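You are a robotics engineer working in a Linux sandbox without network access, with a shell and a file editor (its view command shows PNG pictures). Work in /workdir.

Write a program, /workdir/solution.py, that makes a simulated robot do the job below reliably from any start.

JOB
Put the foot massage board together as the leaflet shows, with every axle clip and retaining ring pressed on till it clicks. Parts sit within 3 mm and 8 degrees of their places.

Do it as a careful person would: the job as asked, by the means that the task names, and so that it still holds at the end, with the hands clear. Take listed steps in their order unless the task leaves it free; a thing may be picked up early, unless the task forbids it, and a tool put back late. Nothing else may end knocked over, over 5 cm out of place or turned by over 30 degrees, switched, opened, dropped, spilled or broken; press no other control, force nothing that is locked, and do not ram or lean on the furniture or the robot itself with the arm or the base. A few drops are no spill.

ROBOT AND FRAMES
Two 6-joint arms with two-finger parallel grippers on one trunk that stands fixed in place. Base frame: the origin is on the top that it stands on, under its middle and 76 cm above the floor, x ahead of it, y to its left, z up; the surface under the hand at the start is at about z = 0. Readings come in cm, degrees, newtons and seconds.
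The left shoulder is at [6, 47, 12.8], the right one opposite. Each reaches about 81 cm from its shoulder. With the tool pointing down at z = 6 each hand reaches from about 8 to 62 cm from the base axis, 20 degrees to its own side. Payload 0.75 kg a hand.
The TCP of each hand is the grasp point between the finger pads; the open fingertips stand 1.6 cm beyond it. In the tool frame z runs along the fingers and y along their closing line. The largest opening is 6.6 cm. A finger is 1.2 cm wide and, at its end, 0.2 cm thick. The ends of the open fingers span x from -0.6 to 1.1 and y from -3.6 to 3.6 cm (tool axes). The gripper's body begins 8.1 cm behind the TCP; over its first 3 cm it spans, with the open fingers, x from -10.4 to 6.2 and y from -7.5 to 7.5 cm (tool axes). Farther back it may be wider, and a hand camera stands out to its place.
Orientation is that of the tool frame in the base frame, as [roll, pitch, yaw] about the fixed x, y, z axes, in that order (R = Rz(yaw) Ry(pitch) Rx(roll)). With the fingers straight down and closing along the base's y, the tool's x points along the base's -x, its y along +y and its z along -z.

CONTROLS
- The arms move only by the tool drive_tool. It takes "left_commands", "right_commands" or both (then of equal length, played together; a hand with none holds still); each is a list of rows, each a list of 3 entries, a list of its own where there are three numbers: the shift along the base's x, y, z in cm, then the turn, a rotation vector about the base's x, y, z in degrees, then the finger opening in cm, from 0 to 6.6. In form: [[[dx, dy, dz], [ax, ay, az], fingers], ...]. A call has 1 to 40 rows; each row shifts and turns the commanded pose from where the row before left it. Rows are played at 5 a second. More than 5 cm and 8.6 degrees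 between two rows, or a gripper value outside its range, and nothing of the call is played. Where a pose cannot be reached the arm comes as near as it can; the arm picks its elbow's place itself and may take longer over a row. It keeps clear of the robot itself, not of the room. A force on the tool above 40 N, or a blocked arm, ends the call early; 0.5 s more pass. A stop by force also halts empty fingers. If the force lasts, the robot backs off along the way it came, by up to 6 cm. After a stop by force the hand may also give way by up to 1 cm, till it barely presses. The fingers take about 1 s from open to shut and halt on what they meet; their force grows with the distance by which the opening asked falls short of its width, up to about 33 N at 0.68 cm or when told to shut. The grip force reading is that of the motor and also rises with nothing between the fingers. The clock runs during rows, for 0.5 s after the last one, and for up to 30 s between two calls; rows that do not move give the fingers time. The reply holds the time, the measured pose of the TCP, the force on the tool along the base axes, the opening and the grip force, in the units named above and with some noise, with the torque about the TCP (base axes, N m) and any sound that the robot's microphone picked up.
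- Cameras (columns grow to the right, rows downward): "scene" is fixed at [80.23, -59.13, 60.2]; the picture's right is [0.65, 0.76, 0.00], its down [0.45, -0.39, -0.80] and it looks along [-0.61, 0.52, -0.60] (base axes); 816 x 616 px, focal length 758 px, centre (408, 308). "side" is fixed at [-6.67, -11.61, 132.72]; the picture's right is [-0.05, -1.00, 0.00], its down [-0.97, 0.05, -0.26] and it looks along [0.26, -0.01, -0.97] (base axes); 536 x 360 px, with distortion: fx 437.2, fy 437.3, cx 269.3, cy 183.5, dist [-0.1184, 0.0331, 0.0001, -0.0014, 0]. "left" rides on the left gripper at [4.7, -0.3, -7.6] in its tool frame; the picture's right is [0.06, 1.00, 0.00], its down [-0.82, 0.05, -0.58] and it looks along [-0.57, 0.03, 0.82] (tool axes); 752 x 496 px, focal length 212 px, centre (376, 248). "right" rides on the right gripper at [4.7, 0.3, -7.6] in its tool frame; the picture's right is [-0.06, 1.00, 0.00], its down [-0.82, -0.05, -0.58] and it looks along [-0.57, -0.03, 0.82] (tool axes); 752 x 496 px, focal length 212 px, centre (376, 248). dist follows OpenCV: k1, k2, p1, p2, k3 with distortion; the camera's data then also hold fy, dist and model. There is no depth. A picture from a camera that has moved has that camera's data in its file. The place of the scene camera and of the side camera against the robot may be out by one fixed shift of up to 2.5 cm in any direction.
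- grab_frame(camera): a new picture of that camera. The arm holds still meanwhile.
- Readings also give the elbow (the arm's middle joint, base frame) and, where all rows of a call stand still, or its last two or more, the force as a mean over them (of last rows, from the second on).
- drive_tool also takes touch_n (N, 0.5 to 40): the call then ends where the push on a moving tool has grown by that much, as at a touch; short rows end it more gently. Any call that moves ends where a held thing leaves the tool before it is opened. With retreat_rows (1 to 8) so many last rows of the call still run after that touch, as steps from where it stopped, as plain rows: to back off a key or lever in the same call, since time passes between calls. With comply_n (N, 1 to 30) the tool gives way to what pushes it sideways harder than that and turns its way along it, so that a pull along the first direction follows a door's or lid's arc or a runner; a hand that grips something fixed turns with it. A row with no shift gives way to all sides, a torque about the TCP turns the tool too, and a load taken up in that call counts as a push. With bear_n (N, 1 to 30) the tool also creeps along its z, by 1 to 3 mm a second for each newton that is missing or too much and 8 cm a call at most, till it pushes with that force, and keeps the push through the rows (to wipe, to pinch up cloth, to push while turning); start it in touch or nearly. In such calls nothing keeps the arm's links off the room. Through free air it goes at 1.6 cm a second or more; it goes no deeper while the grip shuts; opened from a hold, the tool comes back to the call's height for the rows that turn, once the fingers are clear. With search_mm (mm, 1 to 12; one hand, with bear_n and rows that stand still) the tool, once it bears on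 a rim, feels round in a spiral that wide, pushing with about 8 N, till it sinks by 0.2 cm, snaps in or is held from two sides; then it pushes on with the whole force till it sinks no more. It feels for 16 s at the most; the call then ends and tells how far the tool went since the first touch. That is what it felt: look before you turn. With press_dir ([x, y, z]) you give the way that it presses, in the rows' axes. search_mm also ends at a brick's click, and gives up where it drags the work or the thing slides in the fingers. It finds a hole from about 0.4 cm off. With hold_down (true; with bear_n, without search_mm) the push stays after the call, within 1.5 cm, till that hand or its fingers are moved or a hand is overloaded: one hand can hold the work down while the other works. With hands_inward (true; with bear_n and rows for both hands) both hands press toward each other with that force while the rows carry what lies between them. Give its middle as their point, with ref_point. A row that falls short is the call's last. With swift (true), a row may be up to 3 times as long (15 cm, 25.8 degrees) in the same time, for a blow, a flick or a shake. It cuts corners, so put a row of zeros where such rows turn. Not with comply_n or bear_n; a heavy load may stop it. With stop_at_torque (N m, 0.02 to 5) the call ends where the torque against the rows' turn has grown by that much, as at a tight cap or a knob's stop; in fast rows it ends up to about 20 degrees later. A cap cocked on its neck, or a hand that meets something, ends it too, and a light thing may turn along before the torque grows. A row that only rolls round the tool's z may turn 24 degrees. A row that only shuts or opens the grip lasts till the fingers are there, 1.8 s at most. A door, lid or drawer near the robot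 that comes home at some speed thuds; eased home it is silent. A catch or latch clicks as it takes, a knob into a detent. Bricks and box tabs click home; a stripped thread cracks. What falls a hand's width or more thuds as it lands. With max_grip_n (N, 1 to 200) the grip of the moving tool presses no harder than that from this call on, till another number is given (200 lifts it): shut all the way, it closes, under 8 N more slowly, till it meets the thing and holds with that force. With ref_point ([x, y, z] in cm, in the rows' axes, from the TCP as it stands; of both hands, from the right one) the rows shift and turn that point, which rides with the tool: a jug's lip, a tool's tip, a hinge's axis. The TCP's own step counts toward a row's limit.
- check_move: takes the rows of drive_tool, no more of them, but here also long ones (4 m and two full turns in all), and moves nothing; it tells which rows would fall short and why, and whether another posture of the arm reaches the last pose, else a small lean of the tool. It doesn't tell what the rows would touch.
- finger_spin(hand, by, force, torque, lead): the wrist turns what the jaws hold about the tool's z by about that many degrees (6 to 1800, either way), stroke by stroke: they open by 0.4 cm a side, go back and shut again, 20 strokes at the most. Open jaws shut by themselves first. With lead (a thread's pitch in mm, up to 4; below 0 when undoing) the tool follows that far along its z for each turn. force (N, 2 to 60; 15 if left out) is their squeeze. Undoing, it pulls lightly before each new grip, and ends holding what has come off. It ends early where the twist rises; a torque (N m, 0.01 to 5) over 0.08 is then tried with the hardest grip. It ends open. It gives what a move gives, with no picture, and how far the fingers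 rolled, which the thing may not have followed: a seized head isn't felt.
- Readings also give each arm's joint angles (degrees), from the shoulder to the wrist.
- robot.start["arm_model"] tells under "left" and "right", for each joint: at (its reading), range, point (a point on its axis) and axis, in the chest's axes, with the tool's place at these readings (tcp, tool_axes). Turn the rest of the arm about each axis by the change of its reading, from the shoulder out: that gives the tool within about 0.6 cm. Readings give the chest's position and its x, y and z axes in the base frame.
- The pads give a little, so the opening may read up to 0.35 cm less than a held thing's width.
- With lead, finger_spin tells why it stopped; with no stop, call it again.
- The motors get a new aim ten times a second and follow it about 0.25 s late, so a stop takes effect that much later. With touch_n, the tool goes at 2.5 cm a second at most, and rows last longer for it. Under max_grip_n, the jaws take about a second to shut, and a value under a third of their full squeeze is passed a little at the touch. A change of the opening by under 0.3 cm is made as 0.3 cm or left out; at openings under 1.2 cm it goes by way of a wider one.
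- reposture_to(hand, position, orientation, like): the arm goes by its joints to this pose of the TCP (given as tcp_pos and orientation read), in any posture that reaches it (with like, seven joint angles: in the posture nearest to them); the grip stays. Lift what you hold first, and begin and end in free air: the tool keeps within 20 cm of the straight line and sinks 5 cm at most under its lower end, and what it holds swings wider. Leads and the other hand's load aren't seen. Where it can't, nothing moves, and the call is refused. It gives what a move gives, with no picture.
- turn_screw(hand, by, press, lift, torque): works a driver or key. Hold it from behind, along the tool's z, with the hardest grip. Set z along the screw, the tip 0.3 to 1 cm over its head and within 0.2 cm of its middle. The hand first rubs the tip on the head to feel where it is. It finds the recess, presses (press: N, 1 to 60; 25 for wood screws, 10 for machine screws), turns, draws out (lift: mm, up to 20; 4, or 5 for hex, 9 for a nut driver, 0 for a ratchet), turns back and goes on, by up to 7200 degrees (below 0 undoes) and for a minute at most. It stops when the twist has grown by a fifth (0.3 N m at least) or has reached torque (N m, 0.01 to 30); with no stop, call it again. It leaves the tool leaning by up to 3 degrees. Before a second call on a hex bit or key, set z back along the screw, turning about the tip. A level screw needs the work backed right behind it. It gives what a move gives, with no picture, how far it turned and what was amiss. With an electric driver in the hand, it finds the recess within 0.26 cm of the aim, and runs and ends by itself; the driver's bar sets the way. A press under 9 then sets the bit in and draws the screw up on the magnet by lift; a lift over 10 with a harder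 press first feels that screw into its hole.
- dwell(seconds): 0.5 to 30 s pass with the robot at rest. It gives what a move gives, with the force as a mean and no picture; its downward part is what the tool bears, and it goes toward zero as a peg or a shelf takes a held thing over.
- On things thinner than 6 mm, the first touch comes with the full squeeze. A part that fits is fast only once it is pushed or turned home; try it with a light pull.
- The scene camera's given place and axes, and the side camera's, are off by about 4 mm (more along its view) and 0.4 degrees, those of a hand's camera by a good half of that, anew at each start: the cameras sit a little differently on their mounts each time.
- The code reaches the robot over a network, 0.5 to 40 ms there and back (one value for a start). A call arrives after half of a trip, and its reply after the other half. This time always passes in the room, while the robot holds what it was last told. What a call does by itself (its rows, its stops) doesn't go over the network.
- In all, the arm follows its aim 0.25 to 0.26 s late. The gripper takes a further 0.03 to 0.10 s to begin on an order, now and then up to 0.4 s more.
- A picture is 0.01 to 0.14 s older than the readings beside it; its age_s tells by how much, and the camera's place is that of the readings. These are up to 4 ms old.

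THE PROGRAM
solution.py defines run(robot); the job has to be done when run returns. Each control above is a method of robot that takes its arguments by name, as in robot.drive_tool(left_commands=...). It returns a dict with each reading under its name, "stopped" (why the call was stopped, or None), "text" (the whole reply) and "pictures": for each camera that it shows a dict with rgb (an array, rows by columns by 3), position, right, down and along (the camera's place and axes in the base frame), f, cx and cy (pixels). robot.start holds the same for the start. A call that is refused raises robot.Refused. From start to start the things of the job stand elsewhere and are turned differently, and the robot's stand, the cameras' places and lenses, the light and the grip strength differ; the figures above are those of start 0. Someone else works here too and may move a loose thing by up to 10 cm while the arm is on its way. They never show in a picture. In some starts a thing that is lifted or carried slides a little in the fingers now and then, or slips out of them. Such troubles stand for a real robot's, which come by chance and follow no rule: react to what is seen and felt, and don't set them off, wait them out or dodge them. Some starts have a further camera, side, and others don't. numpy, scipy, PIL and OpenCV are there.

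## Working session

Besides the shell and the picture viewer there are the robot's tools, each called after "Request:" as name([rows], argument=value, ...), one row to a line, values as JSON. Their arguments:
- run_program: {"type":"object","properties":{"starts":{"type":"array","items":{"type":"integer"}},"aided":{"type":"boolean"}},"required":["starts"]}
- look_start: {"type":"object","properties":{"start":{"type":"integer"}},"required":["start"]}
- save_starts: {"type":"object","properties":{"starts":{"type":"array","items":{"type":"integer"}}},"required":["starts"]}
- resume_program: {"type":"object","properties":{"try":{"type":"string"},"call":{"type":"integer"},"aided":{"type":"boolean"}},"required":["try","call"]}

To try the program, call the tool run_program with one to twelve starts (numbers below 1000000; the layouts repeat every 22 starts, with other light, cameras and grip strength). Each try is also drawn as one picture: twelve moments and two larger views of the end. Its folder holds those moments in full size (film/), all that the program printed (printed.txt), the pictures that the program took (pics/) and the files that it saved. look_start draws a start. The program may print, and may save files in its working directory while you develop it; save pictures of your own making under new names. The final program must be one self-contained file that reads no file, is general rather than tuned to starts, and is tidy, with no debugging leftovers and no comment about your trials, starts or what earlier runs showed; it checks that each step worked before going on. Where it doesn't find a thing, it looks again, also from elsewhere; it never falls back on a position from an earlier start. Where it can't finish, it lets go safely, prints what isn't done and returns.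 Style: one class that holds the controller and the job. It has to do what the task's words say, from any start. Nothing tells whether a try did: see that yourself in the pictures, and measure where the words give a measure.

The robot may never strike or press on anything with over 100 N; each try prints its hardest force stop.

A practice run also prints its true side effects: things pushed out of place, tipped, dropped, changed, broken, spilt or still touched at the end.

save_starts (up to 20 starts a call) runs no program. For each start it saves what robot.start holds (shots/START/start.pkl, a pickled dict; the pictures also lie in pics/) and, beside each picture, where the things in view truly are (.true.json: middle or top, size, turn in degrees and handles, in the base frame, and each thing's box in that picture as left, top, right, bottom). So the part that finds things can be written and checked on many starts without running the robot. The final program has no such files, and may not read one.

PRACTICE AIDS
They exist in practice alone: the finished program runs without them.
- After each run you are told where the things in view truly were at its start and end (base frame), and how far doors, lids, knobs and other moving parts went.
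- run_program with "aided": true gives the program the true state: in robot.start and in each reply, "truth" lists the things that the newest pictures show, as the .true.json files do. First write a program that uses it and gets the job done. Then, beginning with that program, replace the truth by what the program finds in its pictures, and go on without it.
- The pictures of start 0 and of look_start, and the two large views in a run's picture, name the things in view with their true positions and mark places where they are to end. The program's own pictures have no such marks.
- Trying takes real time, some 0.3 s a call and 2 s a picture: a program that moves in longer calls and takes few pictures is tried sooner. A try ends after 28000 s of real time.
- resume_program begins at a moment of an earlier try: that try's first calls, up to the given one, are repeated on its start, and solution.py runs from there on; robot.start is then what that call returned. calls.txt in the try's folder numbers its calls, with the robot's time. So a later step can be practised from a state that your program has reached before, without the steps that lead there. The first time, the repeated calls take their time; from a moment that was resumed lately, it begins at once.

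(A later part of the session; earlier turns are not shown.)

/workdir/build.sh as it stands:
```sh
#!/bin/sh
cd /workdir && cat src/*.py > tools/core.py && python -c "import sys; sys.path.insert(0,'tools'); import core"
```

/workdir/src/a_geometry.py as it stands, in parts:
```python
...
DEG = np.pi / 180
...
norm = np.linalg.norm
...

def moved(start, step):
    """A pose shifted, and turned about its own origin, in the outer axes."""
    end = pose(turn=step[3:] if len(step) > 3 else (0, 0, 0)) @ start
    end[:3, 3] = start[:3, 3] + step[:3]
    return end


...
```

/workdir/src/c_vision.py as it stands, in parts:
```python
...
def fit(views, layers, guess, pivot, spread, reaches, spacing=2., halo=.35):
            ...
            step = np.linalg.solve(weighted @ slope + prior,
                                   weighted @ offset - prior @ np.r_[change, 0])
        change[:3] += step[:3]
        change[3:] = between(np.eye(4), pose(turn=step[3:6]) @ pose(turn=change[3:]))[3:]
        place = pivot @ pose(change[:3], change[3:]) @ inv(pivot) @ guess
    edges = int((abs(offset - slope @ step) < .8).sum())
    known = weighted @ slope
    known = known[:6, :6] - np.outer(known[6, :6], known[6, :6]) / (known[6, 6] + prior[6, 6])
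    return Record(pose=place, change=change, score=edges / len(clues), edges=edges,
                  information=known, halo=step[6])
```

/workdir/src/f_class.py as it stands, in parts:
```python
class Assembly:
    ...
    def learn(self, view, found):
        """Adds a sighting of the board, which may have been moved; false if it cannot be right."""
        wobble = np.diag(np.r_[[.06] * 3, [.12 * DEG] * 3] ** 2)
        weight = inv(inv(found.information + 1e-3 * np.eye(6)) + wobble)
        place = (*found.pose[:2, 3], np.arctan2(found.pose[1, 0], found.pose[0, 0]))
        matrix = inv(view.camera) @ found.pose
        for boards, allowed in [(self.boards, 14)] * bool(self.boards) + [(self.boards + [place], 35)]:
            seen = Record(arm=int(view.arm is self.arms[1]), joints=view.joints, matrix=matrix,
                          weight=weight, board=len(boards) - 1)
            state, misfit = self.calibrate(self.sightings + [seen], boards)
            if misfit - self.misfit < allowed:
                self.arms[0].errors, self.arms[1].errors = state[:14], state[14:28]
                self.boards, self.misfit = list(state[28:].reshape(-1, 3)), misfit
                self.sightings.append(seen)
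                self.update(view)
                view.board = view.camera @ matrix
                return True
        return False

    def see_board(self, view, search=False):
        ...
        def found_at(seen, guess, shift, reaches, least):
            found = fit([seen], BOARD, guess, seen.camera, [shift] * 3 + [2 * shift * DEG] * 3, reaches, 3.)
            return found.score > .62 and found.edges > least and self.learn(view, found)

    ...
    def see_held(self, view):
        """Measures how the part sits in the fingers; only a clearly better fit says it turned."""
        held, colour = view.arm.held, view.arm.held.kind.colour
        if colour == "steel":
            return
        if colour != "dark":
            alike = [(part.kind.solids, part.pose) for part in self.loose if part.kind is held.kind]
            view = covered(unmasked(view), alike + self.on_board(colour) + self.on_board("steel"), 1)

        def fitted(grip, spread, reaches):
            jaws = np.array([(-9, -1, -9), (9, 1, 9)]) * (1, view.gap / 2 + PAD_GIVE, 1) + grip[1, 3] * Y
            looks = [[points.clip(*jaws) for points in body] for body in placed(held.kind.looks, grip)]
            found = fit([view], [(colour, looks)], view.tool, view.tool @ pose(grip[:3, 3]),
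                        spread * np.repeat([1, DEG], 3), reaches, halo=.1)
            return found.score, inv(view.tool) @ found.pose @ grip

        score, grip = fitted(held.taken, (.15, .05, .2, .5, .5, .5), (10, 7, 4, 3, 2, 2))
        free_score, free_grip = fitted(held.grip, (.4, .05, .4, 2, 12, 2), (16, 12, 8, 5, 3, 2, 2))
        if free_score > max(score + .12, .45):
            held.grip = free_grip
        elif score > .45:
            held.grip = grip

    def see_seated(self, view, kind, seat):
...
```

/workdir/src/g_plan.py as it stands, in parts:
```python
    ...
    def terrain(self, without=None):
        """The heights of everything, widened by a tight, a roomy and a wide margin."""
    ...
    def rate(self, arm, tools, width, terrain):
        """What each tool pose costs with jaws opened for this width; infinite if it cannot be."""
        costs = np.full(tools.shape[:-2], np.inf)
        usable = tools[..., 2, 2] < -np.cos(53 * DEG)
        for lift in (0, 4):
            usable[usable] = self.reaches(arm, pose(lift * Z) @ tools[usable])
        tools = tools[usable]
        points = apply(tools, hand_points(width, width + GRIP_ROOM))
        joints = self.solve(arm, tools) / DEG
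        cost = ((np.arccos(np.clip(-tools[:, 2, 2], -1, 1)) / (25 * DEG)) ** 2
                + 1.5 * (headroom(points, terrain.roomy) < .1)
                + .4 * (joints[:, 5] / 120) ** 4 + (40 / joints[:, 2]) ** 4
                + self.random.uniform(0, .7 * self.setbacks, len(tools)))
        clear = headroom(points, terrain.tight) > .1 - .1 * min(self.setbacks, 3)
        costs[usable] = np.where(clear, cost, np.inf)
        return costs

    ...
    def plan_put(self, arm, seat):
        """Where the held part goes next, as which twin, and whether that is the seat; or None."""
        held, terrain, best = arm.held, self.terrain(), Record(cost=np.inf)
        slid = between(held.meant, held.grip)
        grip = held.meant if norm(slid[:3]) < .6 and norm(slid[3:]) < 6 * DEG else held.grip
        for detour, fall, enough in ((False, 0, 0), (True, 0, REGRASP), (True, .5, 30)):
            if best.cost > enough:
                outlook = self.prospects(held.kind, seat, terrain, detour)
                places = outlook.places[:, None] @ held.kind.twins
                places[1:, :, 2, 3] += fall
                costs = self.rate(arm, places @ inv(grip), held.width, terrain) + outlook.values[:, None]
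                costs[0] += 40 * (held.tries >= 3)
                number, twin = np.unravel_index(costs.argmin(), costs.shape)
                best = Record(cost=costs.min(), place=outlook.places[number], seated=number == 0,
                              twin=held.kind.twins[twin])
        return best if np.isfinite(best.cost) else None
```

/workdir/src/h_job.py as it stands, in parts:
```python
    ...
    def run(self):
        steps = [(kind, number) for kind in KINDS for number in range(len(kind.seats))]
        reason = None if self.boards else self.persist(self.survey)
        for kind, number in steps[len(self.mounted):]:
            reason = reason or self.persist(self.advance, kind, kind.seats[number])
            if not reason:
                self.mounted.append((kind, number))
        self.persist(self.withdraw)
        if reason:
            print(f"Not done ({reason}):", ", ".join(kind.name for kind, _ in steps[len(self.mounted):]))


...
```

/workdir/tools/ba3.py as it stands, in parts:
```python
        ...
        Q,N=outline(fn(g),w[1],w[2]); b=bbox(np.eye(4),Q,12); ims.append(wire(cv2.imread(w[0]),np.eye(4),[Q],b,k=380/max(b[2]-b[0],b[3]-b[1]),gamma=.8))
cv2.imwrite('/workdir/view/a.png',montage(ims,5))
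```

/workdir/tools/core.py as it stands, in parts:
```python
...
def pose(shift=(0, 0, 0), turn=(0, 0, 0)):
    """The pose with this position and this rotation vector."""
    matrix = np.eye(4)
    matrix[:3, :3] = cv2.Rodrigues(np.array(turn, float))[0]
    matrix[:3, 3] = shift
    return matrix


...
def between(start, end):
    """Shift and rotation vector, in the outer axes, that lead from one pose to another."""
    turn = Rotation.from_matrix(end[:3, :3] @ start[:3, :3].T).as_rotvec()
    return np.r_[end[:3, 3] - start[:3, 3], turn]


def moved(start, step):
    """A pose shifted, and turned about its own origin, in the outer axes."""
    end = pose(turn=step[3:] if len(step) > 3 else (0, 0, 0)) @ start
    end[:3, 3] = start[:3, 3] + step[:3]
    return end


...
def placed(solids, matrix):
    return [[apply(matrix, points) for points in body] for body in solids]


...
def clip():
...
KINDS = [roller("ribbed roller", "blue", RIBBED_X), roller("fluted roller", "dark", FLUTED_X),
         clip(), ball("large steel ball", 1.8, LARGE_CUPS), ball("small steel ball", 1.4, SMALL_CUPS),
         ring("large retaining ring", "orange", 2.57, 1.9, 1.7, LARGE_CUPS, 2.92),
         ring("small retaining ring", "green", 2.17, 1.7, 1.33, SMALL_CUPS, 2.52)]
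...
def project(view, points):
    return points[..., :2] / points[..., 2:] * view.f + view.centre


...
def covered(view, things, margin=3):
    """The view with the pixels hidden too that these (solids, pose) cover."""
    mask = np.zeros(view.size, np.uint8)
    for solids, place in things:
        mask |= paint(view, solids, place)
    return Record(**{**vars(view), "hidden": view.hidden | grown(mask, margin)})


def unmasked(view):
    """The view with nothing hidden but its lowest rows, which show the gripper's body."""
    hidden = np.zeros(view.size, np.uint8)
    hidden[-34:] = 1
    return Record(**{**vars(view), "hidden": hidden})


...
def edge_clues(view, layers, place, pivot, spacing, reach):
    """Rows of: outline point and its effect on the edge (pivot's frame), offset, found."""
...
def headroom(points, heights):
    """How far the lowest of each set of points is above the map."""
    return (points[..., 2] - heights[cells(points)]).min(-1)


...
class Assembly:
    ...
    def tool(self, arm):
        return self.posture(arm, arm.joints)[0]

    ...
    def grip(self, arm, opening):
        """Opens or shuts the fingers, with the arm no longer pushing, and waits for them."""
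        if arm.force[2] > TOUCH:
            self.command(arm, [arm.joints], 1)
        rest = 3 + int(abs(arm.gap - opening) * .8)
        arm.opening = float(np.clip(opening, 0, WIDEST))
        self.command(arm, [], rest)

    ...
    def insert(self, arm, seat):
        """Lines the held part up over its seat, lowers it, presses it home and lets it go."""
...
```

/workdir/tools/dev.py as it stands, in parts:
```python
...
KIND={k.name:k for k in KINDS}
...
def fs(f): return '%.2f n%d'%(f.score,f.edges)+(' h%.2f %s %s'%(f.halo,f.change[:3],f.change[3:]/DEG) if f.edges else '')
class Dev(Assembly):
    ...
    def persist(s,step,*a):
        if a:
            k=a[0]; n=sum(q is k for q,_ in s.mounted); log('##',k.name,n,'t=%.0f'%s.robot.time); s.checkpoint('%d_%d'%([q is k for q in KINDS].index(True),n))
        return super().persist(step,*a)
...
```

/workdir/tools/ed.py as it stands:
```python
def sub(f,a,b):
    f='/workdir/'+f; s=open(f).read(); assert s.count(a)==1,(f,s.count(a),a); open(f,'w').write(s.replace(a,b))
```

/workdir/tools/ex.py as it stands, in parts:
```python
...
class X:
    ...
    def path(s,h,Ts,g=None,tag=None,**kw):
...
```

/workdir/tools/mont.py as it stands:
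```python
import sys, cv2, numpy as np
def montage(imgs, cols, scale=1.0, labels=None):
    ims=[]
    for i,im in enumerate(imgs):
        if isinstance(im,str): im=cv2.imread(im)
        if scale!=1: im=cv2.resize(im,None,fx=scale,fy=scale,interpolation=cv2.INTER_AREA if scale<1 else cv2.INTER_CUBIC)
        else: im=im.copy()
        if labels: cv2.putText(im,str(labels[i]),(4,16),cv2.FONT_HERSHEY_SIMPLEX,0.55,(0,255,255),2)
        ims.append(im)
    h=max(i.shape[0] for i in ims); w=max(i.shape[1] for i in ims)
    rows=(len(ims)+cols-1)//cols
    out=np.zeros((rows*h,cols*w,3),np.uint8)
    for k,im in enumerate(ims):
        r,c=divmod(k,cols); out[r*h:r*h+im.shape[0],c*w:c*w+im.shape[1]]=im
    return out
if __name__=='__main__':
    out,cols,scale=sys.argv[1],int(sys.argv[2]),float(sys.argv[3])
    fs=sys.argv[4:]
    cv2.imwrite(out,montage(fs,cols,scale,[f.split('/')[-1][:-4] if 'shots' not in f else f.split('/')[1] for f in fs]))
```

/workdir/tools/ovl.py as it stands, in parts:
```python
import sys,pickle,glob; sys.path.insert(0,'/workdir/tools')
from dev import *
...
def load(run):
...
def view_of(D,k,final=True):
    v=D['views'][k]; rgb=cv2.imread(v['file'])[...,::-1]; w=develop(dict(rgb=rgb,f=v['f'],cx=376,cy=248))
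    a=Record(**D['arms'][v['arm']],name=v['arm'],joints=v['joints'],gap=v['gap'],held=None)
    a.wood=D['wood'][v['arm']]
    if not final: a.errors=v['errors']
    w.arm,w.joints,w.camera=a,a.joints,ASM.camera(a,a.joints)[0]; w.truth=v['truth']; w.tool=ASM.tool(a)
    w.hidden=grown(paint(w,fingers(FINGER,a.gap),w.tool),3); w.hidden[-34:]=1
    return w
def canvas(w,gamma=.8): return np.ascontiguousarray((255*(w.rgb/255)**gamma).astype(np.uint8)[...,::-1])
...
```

```bash
cd /workdir && cat > /tmp/b2.py <<'E'
import sys; sys.path.insert(0,'/workdir/tools')
from ovl import *
ims=[]
for a in sys.argv[1:]:
    run,k=a.split(':'); k=int(k); D=load(run); v=D['views'][k]; w=view_of(D,k,False); B=v['board']
    seen=covered(w,([(KIND[v['held'][0]].solids,w.tool@v['held'][1])] if v['held'] else [])+[(KIND[n].solids,B@KIND[n].seats[i]) for n,i in v['mounted']])
    f=fit([seen],BOARD,B,w.camera,[.3]*3+[.6*DEG]*3,(6,4,2,2),3.); print(a,fs(f))
    c=edge_clues(seen,BOARD,f.pose,w.camera,3.,2); im=cv2.resize(canvas(w),None,fx=2,fy=2,interpolation=cv2.INTER_CUBIC)
    for p,r in zip(project(w,c[:,:3]),c):
        col=(0,0,255) if not r[7] else (0,255,0) if abs(r[6]-f.halo)<.8 else (255,0,255) if r[6]>f.halo else (255,255,0)
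        cv2.circle(im,tuple(np.round((p+.5)*2-.5).astype(int).tolist()),1,col,-1)
    ims.append(im[:800,250:1250])
cv2.imwrite('/workdir/view/a.png',np.hstack(ims) if len(ims)<3 else np.vstack([np.hstack(ims[i:i+2]) for i in range(0,len(ims)-1,2)]))
E
python /tmp/b2.py 024_start123:86 024_start3:50 025_start139:173 025_start139:139; sed -n 140,165p runs/024_start123/log.txt | cut -c1-170
```

```text
024_start123:86 0.58 n218 h0.25 [ 0.03 -0.29 -0.23] [ 0.21 -0.36 -0.05]
024_start3:50 0.67 n355 h-1.31 [ 0.   -0.06 -0.12] [-0.06  0.27  0.03]
025_start139:173 0.69 n250 h-0.12 [ 0.19  0.21 -0.05] [ 0.97 -0.96 -0.51]
025_start139:139 0.64 n282 h-0.21 [-0.08 -0.09 -0.02] [-0.24  0.03 -0.05]
  v83 held 0.93 n214 h-0.07 [ 0.   -0.   -0.01] [-0.09  0.24 -0.38] far 0.94 gap 4.95 TRUE [-0.08 -0.13  1.43] yaw -10 tilt 1 ERR orange [0.03 0.03 0.01]
   [call 418] heard: snap
  lower left 0.03 side [0.9 0.8 0.8 0.6] push [ 8  8 11 16]
  press [7] moved [0. 0. 0.] F [1.5 3.  6.8]
## large retaining ring 1 t=600
   ck 5_1 call 422
 pick right [ 39.45 -36.06   1.81] cost 0.07 lean 0 w5.1 call 422
  v84 board True 1.00 n108  epochs 3 dmisfit 13.2 [ 27.11 -11.14  15.62]
  lower left -0.10 side [1.5 1.1 0.7 0.7 0.3 0.5] push [5 5 5 5 5 6]
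  v85 held 0.95 n298 h-0.13 [ 0.09 -0.02 -0.11] [-1.24  0.22  0.35] far 0.94 gap 4.95 
 insert right lean 1 call 437
  v86 board False 0.55 n209  epochs 3 dmisfit 0.0 
  v87 board True 1.00 n174  epochs 3 dmisfit 9.6 
 !! SETBACK the board is not where it was call 441
 insert right lean 1 call 443
  v88 held 0.93 n259 h-0.16 [ 0.02 -0.   -0.04] [ 0.01  0.55 -0.4 ] far 0.94 gap 4.95 TRUE [-0.07 -0.14  3.63] yaw -45 tilt 1 ERR orange [-0.   -0.06 -0.05]
  v89 held 0.93 n245 h-0.17 [ 0. -0. -0.] [ 0.04  0.16 -0.29] far 0.94 gap 4.95 TRUE [ 0.06 -0.07  1.43] yaw -45 tilt 1 ERR orange [ 0.02 -0.01 -0.01]
  lower left 0.16 side [0.3 0.7 0.6 0.7] push [ 9 10 11 18]
   [call 456] heard: snap
  press [18 16  9] moved [-0.07 -0.04 -0.09] F [ 2.   3.3 15.8]
## small retaining ring 0 t=648
   ck 6_0 call 460
 pick right [ 40.6  -29.86   1.74] cost 0.06 lean 0 w4.3 call 460
  v90 board True 0.89 n157  epochs 3 dmisfit 10.3 
  lower left -0.10 side [0.9 0.6 0.6 0.4 0.6 0.3] push [4 4 5 6 4 4]
  v91 held 0.91 n227 h0.01 [ 0.05 -0.01 -0.  ] [-0.18 -0.43 -0.35] far 0.91 gap 4.17 
```

View /workdir/view/a.png

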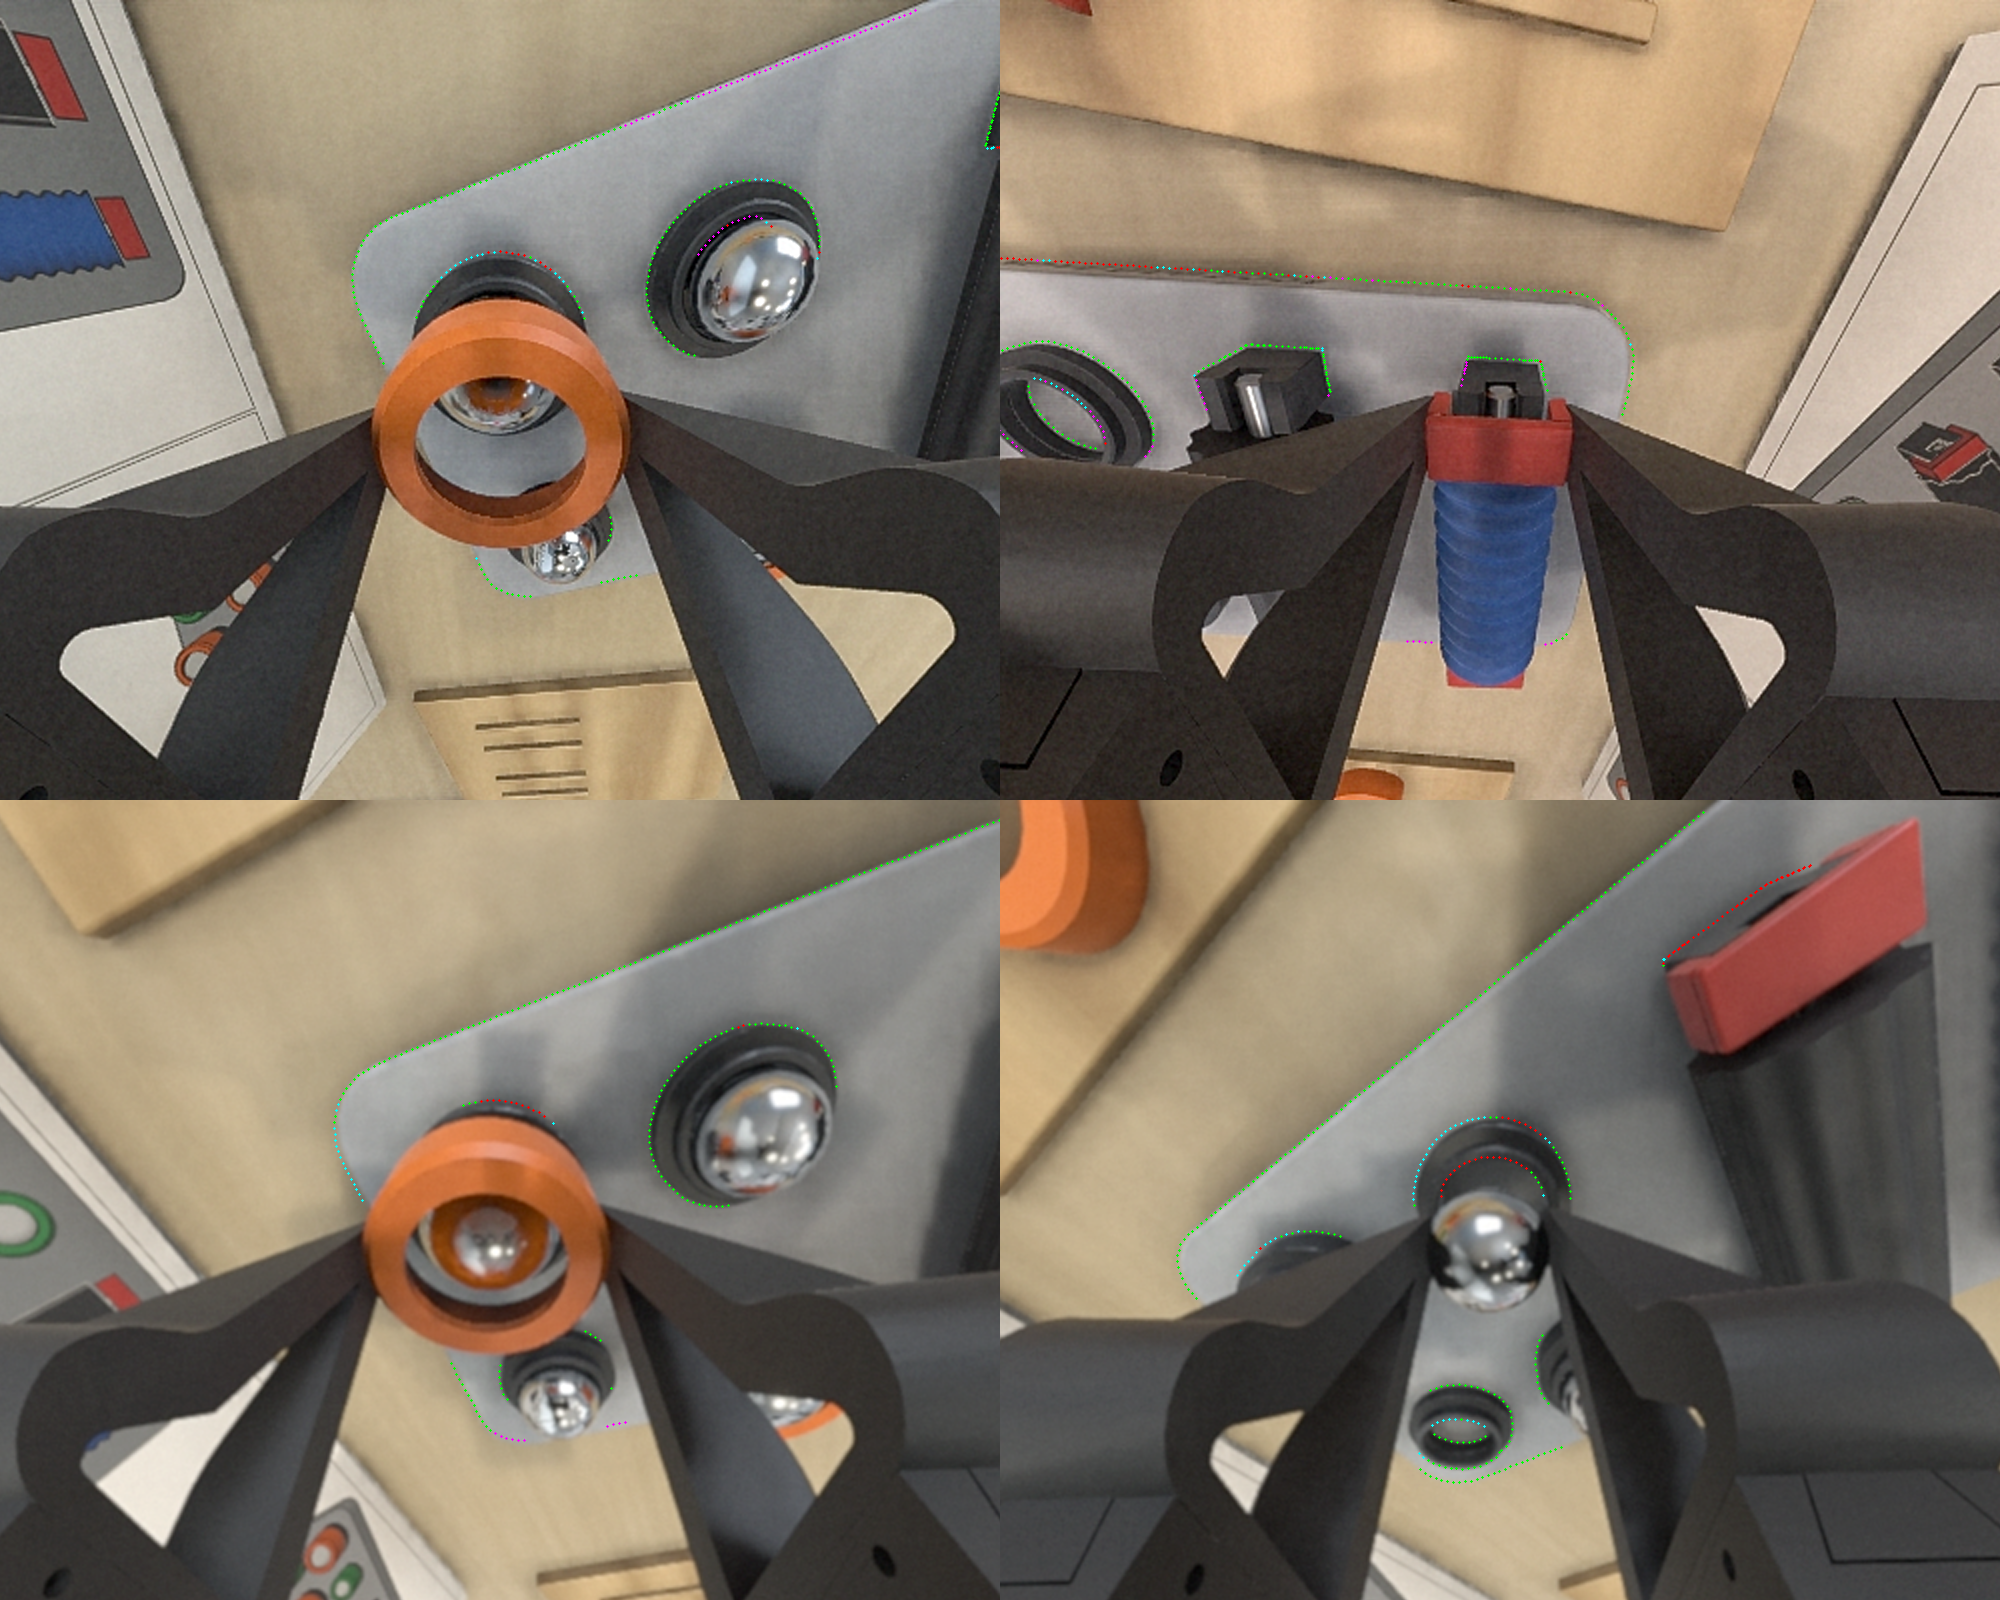

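```bash
cd /workdir && grep -v "^    0\.\|^   ck" runs/025_start133/log.txt | cut -c1-170 | awk '/call 7[0-9][0-9]/{p=1} p' | head -50; awk '$1>=822 && $1<=833' runs/025_start133/trace.txt | cut -c1-220
```

```text
stock 2 missing 0 call 724 sightings 133 epochs 2
 pick right [ 27.4  -44.59   1.72] cost 0.97 lean 10 w4.3 call 724
  lower left 0.05 side [0.5 0.2 0.5 0.4 0.3 1.1] push [5 7 7 6 5 8]
  v174 held 0.93 n223 h-0.17 [ 0.09 -0.   -0.19] [-0.56  0.57 -0.04] far 0.94 gap 4.18 
 insert right lean 10 call 737
  v175 held 0.85 n177 h-0.04 [ 0.09  0.01 -0.19] [-0.41  0.76 -0.08] far 0.85 gap 4.18 
  v176 held 0.79 n155 h-0.05 [ 0.08  0.   -0.14] [-0.28  0.35 -0.07] far 0.80 gap 4.18 
  lower left 0.12 side [0.1 0.1 0.4 0.5 0.5] push [ 4  5 12 12 14]
   [call 754] heard: snap
  press [18 14 21 22 -1] moved [ 0.01 -0.07 -0.13] F [ 3.7  5.  21.7]
## small retaining ring 1 t=1126
 pick right [ 37.99 -21.42   0.78] cost 22.25 lean 7 w4.3 call 758
  lower left -0.01 side [0.4 0.4 0.2 0.8 0.2 1.4] push [4 5 4 3 5 5]
  v178 held 0.95 n226 h-0.37 [ 0.07  0.01 -0.05] [-0.18 -0.49 -0.05] far 0.97 gap 4.18 
 lay [11.   -9.    0.85] up [ 0.  0. -1.] call 771
  v179 held 0.85 n203 h-0.41 [ 0.07  0.   -0.04] [-0.11 -0.43 -0.09] far 0.87 gap 4.18 
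  lower left 0.04 side [0.9 1.2 1.1 0.8] push [ 5  3  4 10]
 pick right [11.02 -8.93  0.85] cost 17.81 lean 40 w4.3 call 781
  lower left 0.06 side [0.5 0.7 1.  0.4 1.5 1.4] push [4 4 4 4 2 4]
  v181 held 0.89 n210 h-0.26 [ 0.04 -0.   -0.02] [ 0.16 -0.41  0.16] far 0.89 gap 4.18 
 lay [11.    9.    2.17] up [0. 1. 0.] call 795
  v182 held 0.89 n211 h-0.45 [ 0.05  0.   -0.04] [-0.09  0.17 -0.04] far 0.89 gap 4.18 
  lower left -0.00 side [1.4 0.9] push [3 5]
 pick left [10.93  8.94  2.17] cost 6.93 lean 40 w4.3 call 805
  lower left 0.06 side [0.7 0.9 1.  0.6 0.9 1.1] push [3 3 5 4 4 3]
  v184 held 0.79 n170 h-0.10 [-0.27  0.02 -0.03] [ 0.16 -1.02  0.2 ] far 0.83 gap 4.14 
 insert left lean 51 call 820
  v185 held 0.67 n146 h0.08 [-0.2   0.02 -0.05] [ 0.09 -1.12  0.09] far 0.69 gap 4.18 TRUE [ 0.19 -0.24  3.53] yaw -53 tilt 3 ERR green [ 0.06 -0.04 -0.1 ]
  v186 held 0.57 n99 h0.02 [-0.22  0.02  0.04] [-0.11 -0.64 -0.13] far 0.73 SLID 0.73 n110 h0.00 [ 0.22 -0.    0.28] [  0.22 -19.62  -0.17] gap 4.14 TRUE [0.17 0.06 1.23]
   [call 829] stopped in row 8 (left hand): the force on the tool passed its limit at 44 N (the readings are from after the stop); the commanded pose is now the measured 
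 !! SETBACK stopped in row 8 (left hand): the force on the tool passed its limit at 44 N (the readings call 829
 lay [13.   -1.    2.17] up [0. 1. 0.] call 831
  v187 held 0.66 n161 h-0.15 [-0.23  0.01  0.01] [ 0.04 -0.79  0.02] far 0.67 gap 4.14 
  lower left 0.05 side [1.3 0.4 0.9 0.8] push [4 5 4 3]
 pick left [13.07 -1.06  2.17] cost 7.18 lean 40 w4.3 call 842
  v188 board True 0.88 n214  epochs 2 dmisfit 9.3 
  lower left -0.02 side [0.3 1.  1.  0.3 0.5 0.4] push [4 4 4 4 5 4]
  v189 held 0.57 n138 h-0.23 [ 0.01  0.02 -0.07] [ 0.02 -0.23 -0.06] far 0.55 gap 4.14 
 insert left lean 50 call 856
  v190 held 0.68 n139 h0.07 [ 0.04  0.01 -0.04] [ 0.15 -0.98 -0.03] far 0.70 gap 4.14 TRUE [ 0.09 -0.24  3.83] yaw 55 tilt 4 ERR green [-0.02  0.01 -0.27]
  v191 held 0.64 n130 h0.10 [ 0.04  0.   -0.03] [ 0.08 -0.69  0.01] far 0.52 gap 4.14 TRUE [ 0.18 -0.04  1.63] yaw 55 tilt 1 ERR green [ 0.03 -0.01 -0.27]
  lower left 0.04 side [0.2 0.7 1.  0.8] push [4 4 4 6]
   [call 873] heard: snap
  press [10 12 14 14 10 -4] moved [-0.02 -0.   -0.14] F [  0.2 -16.8   9.8]
END calls 878 mounted 14 cpu 73
822 l rows 14 sum [  0.71   0.34 -22.11] [ 9.28 -7.04 -6.89] 0.0 pos [21.35, -1.74, 6.66] F [-0.3, -2.2, 2.8] q [80.9, 18.0, 0.0, 112.2, -74.6, 22.9, -76.3] gap 4.18
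824 l rows 3 sum [-0.47  0.08 -2.14] [-0.49 -0.23 -0.24] 0.0 pos [20.94, -1.67, 4.67] F [0.7, -2.9, 3.3] q [81.4, 20.3, 0.0, 113.8, -85.1, 22.1, -64.9] gap 4.14
825 l rows 2 sum [ 0.5  -0.37  0.4 ] [-0.73 -0.11  0.5 ] 0.0 pos [21.04, -1.79, 4.56] F [-2.4, 10.6, 2.5] q [81.3, 20.6, 0.0, 113.5, -85.1, 22.1, -64.7] gap 4.14
826 l rows 3 sum [0.05 0.41 1.05] [-0.84 -0.13  0.12] 0.0 pos [21.3, -1.56, 4.43] F [1.5, -10.6, -6.4] q [81.0, 20.6, 0.0, 113.8, -85.3, 22.2, -64.6] gap 4.14
827 l rows 3 sum [-0.32  0.17 -1.75] [ 1.96  0.31 -0.33] 0.0 pos [21.06, -1.5, 4.19] F [1.3, 0.5, 3.9] q [81.3, 20.8, 0.0, 113.8, -84.3, 22.3, -65.1] gap 4.14
829 l rows 9 sum [ 0.85  1.07 -1.42] [-11.51 -15.16   2.34] 0.0 pos [21.22, -1.12, 4.63] F [-0.5, 2.0, -1.6] q [84.7, 23.5, 0.0, 120.4, -119.9, 38.1, -30.7] gap 4.14
830 l rows 6 sum [0 0 0] [0 0 0] 0.0 pos [21.2, -1.14, 4.64] F [-0.3, 1.3, 0.0] q [84.7, 23.5, 0.0, 120.4, -119.9, 38.1, -30.7] gap 4.14
831 l rows 5 sum [-0.31 -0.51  5.04] [-1.59  0.21 -0.85] 0.0 pos [20.83, -1.39, 8.22] F [-0.7, 2.5, -8.2] q [85.0, 18.0, 0.0, 119.5, -112.4, 34.8, -40.6] gap 4.14
832 l rows 40 sum [-7.8  -0.66  4.84] [-19.27 108.26  70.59] 0.0 pos [12.99, -2.41, 15.13] F [0.6, -1.7, 4.7] q [76.3, 16.9, 0.0, 85.0, 16.3, 61.4, -43.4] gap 4.14
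833 l rows 6 sum [ 0.26  0.19 -7.48] [ 0.23 -0.56  0.83] 0.0 pos [13.37, -2.34, 7.64] F [1.3, -3.1, 4.7] q [76.2, 21.2, 0.0, 93.5, 17.9, 48.7, -46.8] gap 4.14
```

```bash
cd /workdir && grep SLID runs/025*/log.txt | cut -c1-260; grep -B3 -A12 "v56 held" runs/025_start143/log.txt | cut -c1-200; grep -B5 -A12 "v60 held" runs/025_start140/log.txt | cut -c1-200
```

```text
runs/025_start133/log.txt:  v186 held 0.57 n99 h0.02 [-0.22  0.02  0.04] [-0.11 -0.64 -0.13] far 0.73 SLID 0.73 n110 h0.00 [ 0.22 -0.    0.28] [  0.22 -19.62  -0.17] gap 4.14 TRUE [0.17 0.06 1.23] yaw -54 tilt 2 ERR green [-0.17 -0.04 -0.34]
runs/025_start140/log.txt:  v60 held 0.64 n103 h-0.16 [ 0.11 -0.01  0.09] [0.03 1.26 0.29] far 0.79 SLID 0.79 n126 h-0.06 [0.02 0.   0.05] [0.16 3.66 0.66] gap 2.97 TRUE [-0.09 -0.63  4.03] yaw 0 tilt 1 ERR red [-0.16  0.06 -0.06]
runs/025_start140/log.txt:  v61 held 0.72 n97 h-0.05 [ 0.12 -0.    0.12] [-0.22  0.29  0.36] far 0.85 SLID 0.85 n114 h-0.03 [-0.03  0.01  0.02] [-0.17  1.62  0.03] gap 2.97 TRUE [-0.11 -0.23  2.13] yaw 0 tilt 3 ERR red [-0.14  0.01 -0.03]
runs/025_start143/log.txt:  v56 held 0.55 n92 h-0.15 [ 0.1  -0.01 -0.03] [-0.06  1.38 -0.11] far 0.70 SLID 0.70 n115 h-0.03 [ 0.13 -0.    0.03] [ 0.11  7.11 -0.39] gap 2.95 
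   ck 2_3 call 250
 pick left [18.63 10.65  1.57] cost 9.09 lean 41 w3.1 call 250
  lower left -0.01 side [0.6 0.4 0.4 0.3 0.6 0.9] push [5 5 5 6 5 5]
  v56 held 0.55 n92 h-0.15 [ 0.1  -0.01 -0.03] [-0.06  1.38 -0.11] far 0.70 SLID 0.70 n115 h-0.03 [ 0.13 -0.    0.03] [ 0.11  7.11 -0.39] gap 2.95 
 lay [11.   9.   0.7] up [0. 1. 0.] call 265
   [call 267] heard: thud
 !! TEST DROP axle clip [13.98  5.6  27.84] call 267
 !! SETBACK the axle clip is not in the fingers call 269
  v64 board True 0.86 n110  epochs 3 dmisfit 19.8 [ 30.22 -14.81 -88.77]
  v63 board True 0.97 n61 h epochs 4 dmisfit 0.3 [ 30.23 -14.19 -89.13]
  v73 board True 0.74 n199  epochs 5 dmisfit 10.0 [ 30.24 -13.85 -89.28]
stock 9 missing 0 call 308 sightings 59 epochs 5
    0.77 small retaining ring [ 27.14 -45.3    1.91] up [0.01 0.01 1.  ]
    0.76 large retaining ring [ 37.05 -45.88   1.91] up [ 0. -0.  1.]
    0.74 small retaining ring [ 38.4  -38.45   1.84] up [-0.  0.  1.]
    0.71 large retaining ring [ 28.02 -33.67   1.84] up [0.   0.01 1.  ]
  lower left 0.10 side [0.4 0.2 0.1 0.1 0.3 0.6] push [ 4  5 11 12 14 16]
 pick left [11.01  8.94  0.7 ] cost 8.58 lean 40 w3.1 call 265
  lower left -0.07 side [0.8 1.  0.6 0.5 0.5 0.7] push [5 4 3 3 4 4]
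  v59 held 0.78 n125 h-0.20 [ 0.06 -0.    0.03] [0.11 2.   0.13] far 0.80 gap 2.97 
 insert left lean 52 call 278
  v60 held 0.64 n103 h-0.16 [ 0.11 -0.01  0.09] [0.03 1.26 0.29] far 0.79 SLID 0.79 n126 h-0.06 [0.02 0.   0.05] [0.16 3.66 0.66] gap 2.97 TRUE [-0.09 -0.63  4.03] yaw 0 tilt 1 ERR red [-0.16  0.06 -0
  v61 held 0.72 n97 h-0.05 [ 0.12 -0.    0.12] [-0.22  0.29  0.36] far 0.85 SLID 0.85 n114 h-0.03 [-0.03  0.01  0.02] [-0.17  1.62  0.03] gap 2.97 TRUE [-0.11 -0.23  2.13] yaw 0 tilt 3 ERR red [-0.14 
  lower left 0.06 side [0.3 0.6 0.3 0.3 0.4] push [3 4 4 4 6]
  bottom TRUE [-0.02  0.07  0.23] yaw 1 tilt 6  ERR red [-0.17  0.05 -0.03]
   [call 300] heard: snap
  press [ 9 11 14 16 20 20 -3] moved [-0.06  0.05 -0.27] F [ -2.2 -15.3  19.9]
## large steel ball 0 t=464
   ck 3_0 call 304
 pick right [ 21.16 -32.82   2.68] cost 0.03 lean 0 w3.6 call 304
  lower left -0.04 side [1.4 0.4 0.3 0.1 0.4 0.3] push [5 6 6 6 7 6]
  v64 held  gap 3.47 
 insert right lean 0 call 319
  v65 held  gap 3.47 TRUE [ 0.08 -0.07  3.4 ] yaw 10 tilt 33 ERR steel [-0.01  0.03 -0.01]
```

```bash
cd /workdir && cat > /tmp/s1.py <<'E'
import sys; sys.path.insert(0,'/workdir/tools')
from ovl import *
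R={}
for run in sys.argv[1:]:
    D=load(run)
    for k,v in enumerate(D['views']):
        if v['tag']!='insert' or not v['held'] or k%2: continue
        kind=KIND[v['held'][0]]
        if not kind.clicks: continue
        w=view_of(D,k,False); B=v['board']; g0=v['held'][1]
        view=covered(unmasked(w),[(KIND[n].solids,B@KIND[n].seats[i]) for n,i in v['mounted'] if KIND[n].colour in(kind.colour,'steel')],1)
        def fitted(grip, spread, reaches):
            jaws = np.array([(-9, -1, -9), (9, 1, 9)]) * (1, v['gap'] / 2 + PAD_GIVE, 1) + grip[1, 3] * Y
            looks = [[points.clip(*jaws) for points in body] for body in placed(kind.looks, grip)]
            found = fit([view], [(kind.colour, looks)], view.tool, view.tool @ pose(grip[:3, 3]), spread * np.repeat([1, DEG], 3), reaches, halo=.1)
            return found.score, inv(view.tool) @ found.pose @ grip
        for a in (0,8,-8,15,-15):
            g=moved(g0,np.r_[0,0,0,0,a*DEG,0])
            s,ga=fitted(g,(.15, .05, .2, .5, .5, .5), (10, 7, 4, 3, 2, 2)); f,gf=fitted(g,(.4, .05, .4, 2, 12, 2), (16, 12, 8, 5, 3, 2, 2))
            R.setdefault((kind.colour=='red',abs(a)),[]).append((s,f,f-s,norm(between(g0,gf)[3:])/DEG,norm(between(g0,ga)[:3])))
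for k in sorted(R):
    r=np.array(R[k]); print(k,len(r),'anch',np.percentile(r[:,0],[10,50,90]),'free',np.percentile(r[:,1],[10,50,90]),'diff',np.percentile(r[:,2],[5,25,50,75,95,100]),'freeerr',np.percentile(r[:,3],[50,90]),'anch shift',np.percentile(r[:,4],[50,90]))
E
python /tmp/s1.py 025_start139 024_start110 024_start112 024_start115 024_start119 024_start123 025_start133 025_start140
```

```text
(False, 0) 35 anch [0.72 0.87 0.92] free [0.74 0.87 0.92] diff [-0.02 -0.    0.    0.01  0.03  0.17] freeerr [1.21 2.55] anch shift [0.03 0.04]
(False, 8) 70 anch [0.49 0.67 0.77] free [0.72 0.87 0.93] diff [0.08 0.15 0.19 0.25 0.31 0.38] freeerr [1.13 2.49] anch shift [0.14 0.19]
(False, 15) 70 anch [0.28 0.4  0.56] free [0.72 0.87 0.93] diff [0.15 0.32 0.45 0.54 0.64 0.72] freeerr [1.09 2.62] anch shift [0.25 0.32]
(True, 0) 35 anch [0.85 0.92 0.95] free [0.86 0.91 0.96] diff [-0.03 -0.02 -0.    0.01  0.03  0.04] freeerr [1.13 2.84] anch shift [0.05 0.11]
(True, 8) 70 anch [0.7  0.78 0.84] free [0.85 0.91 0.96] diff [0.05 0.1  0.13 0.17 0.21 0.24] freeerr [1.11 2.87] anch shift [0.07 0.12]
(True, 15) 70 anch [0.64 0.7  0.79] free [0.86 0.91 0.96] diff [0.11 0.16 0.2  0.24 0.28 0.31] freeerr [1.11 2.94] anch shift [0.09 0.17]
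```

```bash
cd /workdir && cat > /tmp/b3.py <<'E'
import sys; sys.path.insert(0,'/workdir/tools')
from ovl import *
for a in sys.argv[1:]:
    run,k=a.split(':'); k=int(k); D=load(run); v=D['views'][k]; w=view_of(D,k,False)
    b=[t for t in v['truth'] if t['name']=='massage board'][0]; print(a,b['centre'],b['yaw'],'est',v['board'][:2,3],np.arctan2(v['board'][1,0],v['board'][0,0])/DEG)
    for B in (v['board'],D['views'][k+3]['board'],D['views'][k-15]['board']):
        seen=covered(w,([(KIND[v['held'][0]].solids,w.tool@v['held'][1])] if v['held'] else [])+[(KIND[n].solids,B@KIND[n].seats[i]) for n,i in v['mounted']])
        for sh,re in((.3,(6,4,2,2)),(.3,(6,4,3,2,2,2,2)),(1,(16,12,8,5,3,2,2))):
            f=fit([seen],BOARD,B,w.camera,[sh]*3+[2*sh*DEG]*3,re,3.); s=(inv(w.camera)@f.pose@pose((10.2,-3.7,3)))[:3,3]; print('  ',sh,fs(f),s)
E
python /tmp/b3.py 024_start123:86 024_start3:50 025_start139:173
```

```text
024_start123:86 [27.5, -11.7, 2.4] 16.0 est [ 27.11 -11.14] 15.623818334481001
   0.3 0.58 n218 h0.25 [ 0.03 -0.29 -0.23] [ 0.21 -0.36 -0.05] [-0.05 -4.03 12.31]
   0.3 0.56 n212 h0.35 [ 0.06 -0.24 -0.21] [ 0.41 -0.42 -0.11] [-0.04 -4.03 12.31]
   1 0.55 n209 h0.31 [ 0.07 -0.22 -0.2 ] [ 0.52 -0.47 -0.16] [-0.04 -4.03 12.31]
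   0.3 0.71 n238 h0.03 [-0.   -0.11 -0.09] [-0.14 -0.14  0.  ] [-0.07 -4.03 12.29]
   0.3 0.73 n243 h0.05 [ 0.   -0.1  -0.09] [-0.12 -0.15 -0.01] [-0.07 -4.03 12.29]
   1 0.71 n238 h0.02 [-0.01 -0.12 -0.09] [-0.17 -0.11  0.03] [-0.07 -4.03 12.29]
   0.3 0.77 n239 h0.04 [ 0.02 -0.04 -0.04] [-0.14 -0.16  0.07] [-0.07 -4.03 12.29]
   0.3 0.77 n239 h0.04 [ 0.02 -0.05 -0.04] [-0.14 -0.16  0.07] [-0.07 -4.03 12.29]
   1 0.78 n240 h0.04 [ 0.02 -0.04 -0.04] [-0.15 -0.17  0.07] [-0.07 -4.03 12.29]
024_start3:50 [29.0, 2.7, 2.4] -174.0 est [29.06  2.56] -174.89442110259355
   0.3 0.67 n355 h-1.31 [ 0.   -0.06 -0.12] [-0.06  0.27  0.03] [-20.23  -2.55  12.79]
   0.3 0.80 n417 h0.14 [-0.02  0.07 -0.03] [ 0.21  0.08 -0.03] [-20.3   -2.47  12.79]
   1 0.67 n354 h-1.33 [ 0.01 -0.06 -0.12] [-0.07  0.28  0.03] [-20.23  -2.55  12.78]
   0.3 0.68 n358 h-1.32 [ 0.01 -0.06 -0.12] [-0.07  0.27  0.03] [-20.23  -2.55  12.79]
   0.3 0.80 n416 h0.14 [-0.02  0.07 -0.03] [ 0.21  0.08 -0.03] [-20.3   -2.47  12.79]
   1 0.67 n356 h-1.32 [ 0.01 -0.06 -0.12] [-0.06  0.28  0.04] [-20.23  -2.55  12.79]
   0.3 0.68 n359 h-1.31 [ 0.01 -0.05 -0.12] [-0.06  0.26  0.06] [-20.23  -2.55  12.79]
   0.3 0.76 n397 h0.07 [-0.02  0.07 -0.04] [0.21 0.1  0.  ] [-20.3   -2.47  12.8 ]
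   1 0.68 n359 h-1.33 [ 0.01 -0.06 -0.12] [-0.08  0.26  0.06] [-20.23  -2.55  12.78]
025_start139:173 [21.7, -17.5, 2.4] -2.0 est [ 21.93 -17.48] -1.5787023749253137
   0.3 0.69 n250 h-0.12 [ 0.19  0.21 -0.05] [ 0.97 -0.96 -0.51] [-0.23 -2.33 11.48]
   0.3 0.69 n249 h-0.14 [ 0.19  0.21 -0.05] [ 0.97 -0.98 -0.52] [-0.24 -2.33 11.48]
   1 0.68 n247 h-0.16 [ 0.21  0.25 -0.05] [ 1.11 -1.06 -0.58] [-0.23 -2.32 11.48]
   0.3 0.71 n250 h-0.12 [ 0.19  0.25 -0.02] [ 0.99 -0.99 -0.47] [-0.23 -2.33 11.48]
   0.3 0.71 n249 h-0.12 [ 0.19  0.25 -0.03] [ 0.96 -0.99 -0.48] [-0.24 -2.33 11.48]
   1 0.70 n247 h-0.16 [ 0.21  0.28 -0.03] [ 1.09 -1.08 -0.54] [-0.24 -2.32 11.47]
   0.3 0.71 n251 h-0.12 [ 0.22  0.25 -0.02] [ 0.96 -0.92 -0.57] [-0.23 -2.33 11.48]
   0.3 0.70 n250 h-0.12 [ 0.22  0.26 -0.02] [ 0.97 -0.92 -0.57] [-0.23 -2.33 11.48]
   1 0.70 n249 h-0.16 [ 0.24  0.29 -0.02] [ 1.07 -1.01 -0.64] [-0.24 -2.32 11.47]
```

```bash
cd /workdir && cat tools/ed.py && python - <<'E'
import sys; sys.path.insert(0,'tools')
from ed import sub
sub('src/f_class.py','''        for boards, allowed in [(self.boards, 14)] * bool(self.boards) + [(self.boards + [place], 35)]:
''','''        stayed, shifted = [(self.boards, 20)], [(self.boards + [place], 35)]
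        for boards, allowed in stayed * bool(self.boards) + shifted * (found.score > .62):
''')
sub('src/f_class.py','return found.score > .62 and found.edges','return found.score > .5 and found.edges')
sub('src/f_class.py','''        if free_score > max(score + .12, .45):
            held.grip = free_grip
        elif score > .45:
            held.grip = grip
''','''        before = held.grip
        if free_score > max(score + .14, .45):
            held.grip = free_grip
        elif score > .45:
            held.grip = grip
        if differ(before, held.grip):
            raise InterruptedError(f"the {held.kind.name} has slid in the fingers")
''')
sub('src/a_geometry.py','''def moved(start, step):''','''def differ(first, second):
    """Whether two poses are clearly not the same."""
    step = between(first, second)
    return norm(step[:3]) > .6 or norm(step[3:]) > 6 * DEG


def moved(start, step):''')
sub('src/g_plan.py','''        slid = between(held.meant, held.grip)
        grip = held.meant if norm(slid[:3]) < .6 and norm(slid[3:]) < 6 * DEG else held.grip
''','''        grip = held.grip if differ(held.meant, held.grip) else held.meant
''')
sub('src/g_plan.py','''                + 1.5 * (headroom(points, terrain.roomy) < .1)
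''','''                + 1.5 * (headroom(points, terrain.roomy) < .1) + 2 * (headroom(points, terrain.wide) < -6)
''')
E
./build.sh && sed -i 's/^DROPS=3/DROPS=0/' tools/dev.py && head -4 tools/dev.py; python -c "
import numpy as np; print([1]*np.bool_(True))"
```

```text
def sub(f,a,b):
    f='/workdir/'+f; s=open(f).read(); assert s.count(a)==1,(f,s.count(a),a); open(f,'w').write(s.replace(a,b))
"""instrumentation for practice runs"""
LIMIT=14
DROPS=0
import sys, pickle, time, numpy as np, copy, builtins, os, tracebackTraceback (most recent call last):
  File "<string>", line 2, in <module>
    import numpy as np; print([1]*np.bool_(True))
                              ~~~^~~~~~~~~~~~~~~
TypeError: can't multiply sequence by non-int of type 'numpy.bool'
```

```bash
cd /workdir && python - <<'E'
import sys; sys.path.insert(0,'tools')
from ed import sub
sub('src/f_class.py','''        stayed, shifted = [(self.boards, 20)], [(self.boards + [place], 35)]
        for boards, allowed in stayed * bool(self.boards) + shifted * (found.score > .62):
''','''        stayed = [(self.boards, 20)] if self.boards else []
        shifted = [(self.boards + [place], 35)] if found.score > .62 else []
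        for boards, allowed in stayed + shifted:
''')
sub('src/c_vision.py','''    return Record(pose=place, change=change, score=edges / len(clues), edges=edges,
                  information=known, halo=step[6])''','''    return Record(pose=place, change=change, score=edges / len(clues), edges=edges, information=known)''')
sub('src/h_job.py','''        steps = [(kind, number) for kind in KINDS for number in range(len(kind.seats))]
        reason = None if self.boards else self.persist(self.survey)
        for kind, number in steps[len(self.mounted):]:
            reason = reason or self.persist(self.advance, kind, kind.seats[number])
            if not reason:
                self.mounted.append((kind, number))
        self.persist(self.withdraw)
        if reason:
            print(f"Not done ({reason}):", ", ".join(kind.name for kind, _ in steps[len(self.mounted):]))
''','''        """Mounts the parts in the leaflet's order, as far as it gets."""
        steps = [(kind, seat) for kind in KINDS for seat in kind.seats]
        reason = self.persist(self.survey)
        for kind, seat in steps:
            reason = reason or self.persist(self.advance, kind, seat)
            if not reason:
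                self.mounted.append((kind, seat))
        self.persist(self.withdraw)
        if reason:
            print(f"Not done ({reason}):", ", ".join(kind.name for kind, _ in steps[len(self.mounted):]))
''')
E
grep -n "mounted" src/*.py tools/dev.py tools/ovl.py | cut -c1-200; awk 'length>108{print FILENAME": "FNR": "length}' src/*.py
```

```text
src/f_class.py:8:        self.loose, self.mounted = [], []
src/f_class.py:258:        """The (solids, pose) of the mounted parts, or of those of one colour."""
src/f_class.py:259:        return [(kind.solids, self.board @ kind.seats[number]) for kind, number in self.mounted
src/f_class.py:336:            parts = [(kind.solids, guess @ kind.seats[number]) for kind, number in self.mounted]
src/f_class.py:389:        """How many parts of a kind are neither mounted, held nor known to lie somewhere."""
src/f_class.py:390:        known = ([own for own, _ in self.mounted] + [part.kind for part in self.loose]
src/h_job.py:196:                self.mounted.append((kind, seat))
src/h_job.py:199:            print(f"Not done ({reason}):", ", ".join(kind.name for kind, _ in steps[len(self.mounted):]))
tools/dev.py:40:            board=s.board if s.boards else None,mounted=[(k.name,n) for k,n in s.mounted],loose=[(p.kind.name,p.pose) for p in s.loose],tag=s.tag))
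tools/dev.py:101:            if len(s.mounted) in s.when:
tools/dev.py:102:                s.when.discard(len(s.mounted)); k=int(s.dice.integers(1,len(path)-1)); super().drive(arm,path[:k],0)
tools/dev.py:111:            k=a[0]; n=sum(q is k for q,_ in s.mounted); log('##',k.name,n,'t=%.0f'%s.robot.time); s.checkpoint('%d_%d'%([q is k for q in KINDS].index(True),n))
tools/dev.py:132:    finally: d.dump(); log('END calls',d.robot.n,'mounted',len(d.mounted),'cpu %.0f'%time.process_time())
src/b_shapes.py: 127: 110
src/f_class.py: 172: 109
src/f_class.py: 180: 112
src/f_class.py: 182: 109
src/f_class.py: 405: 110
```

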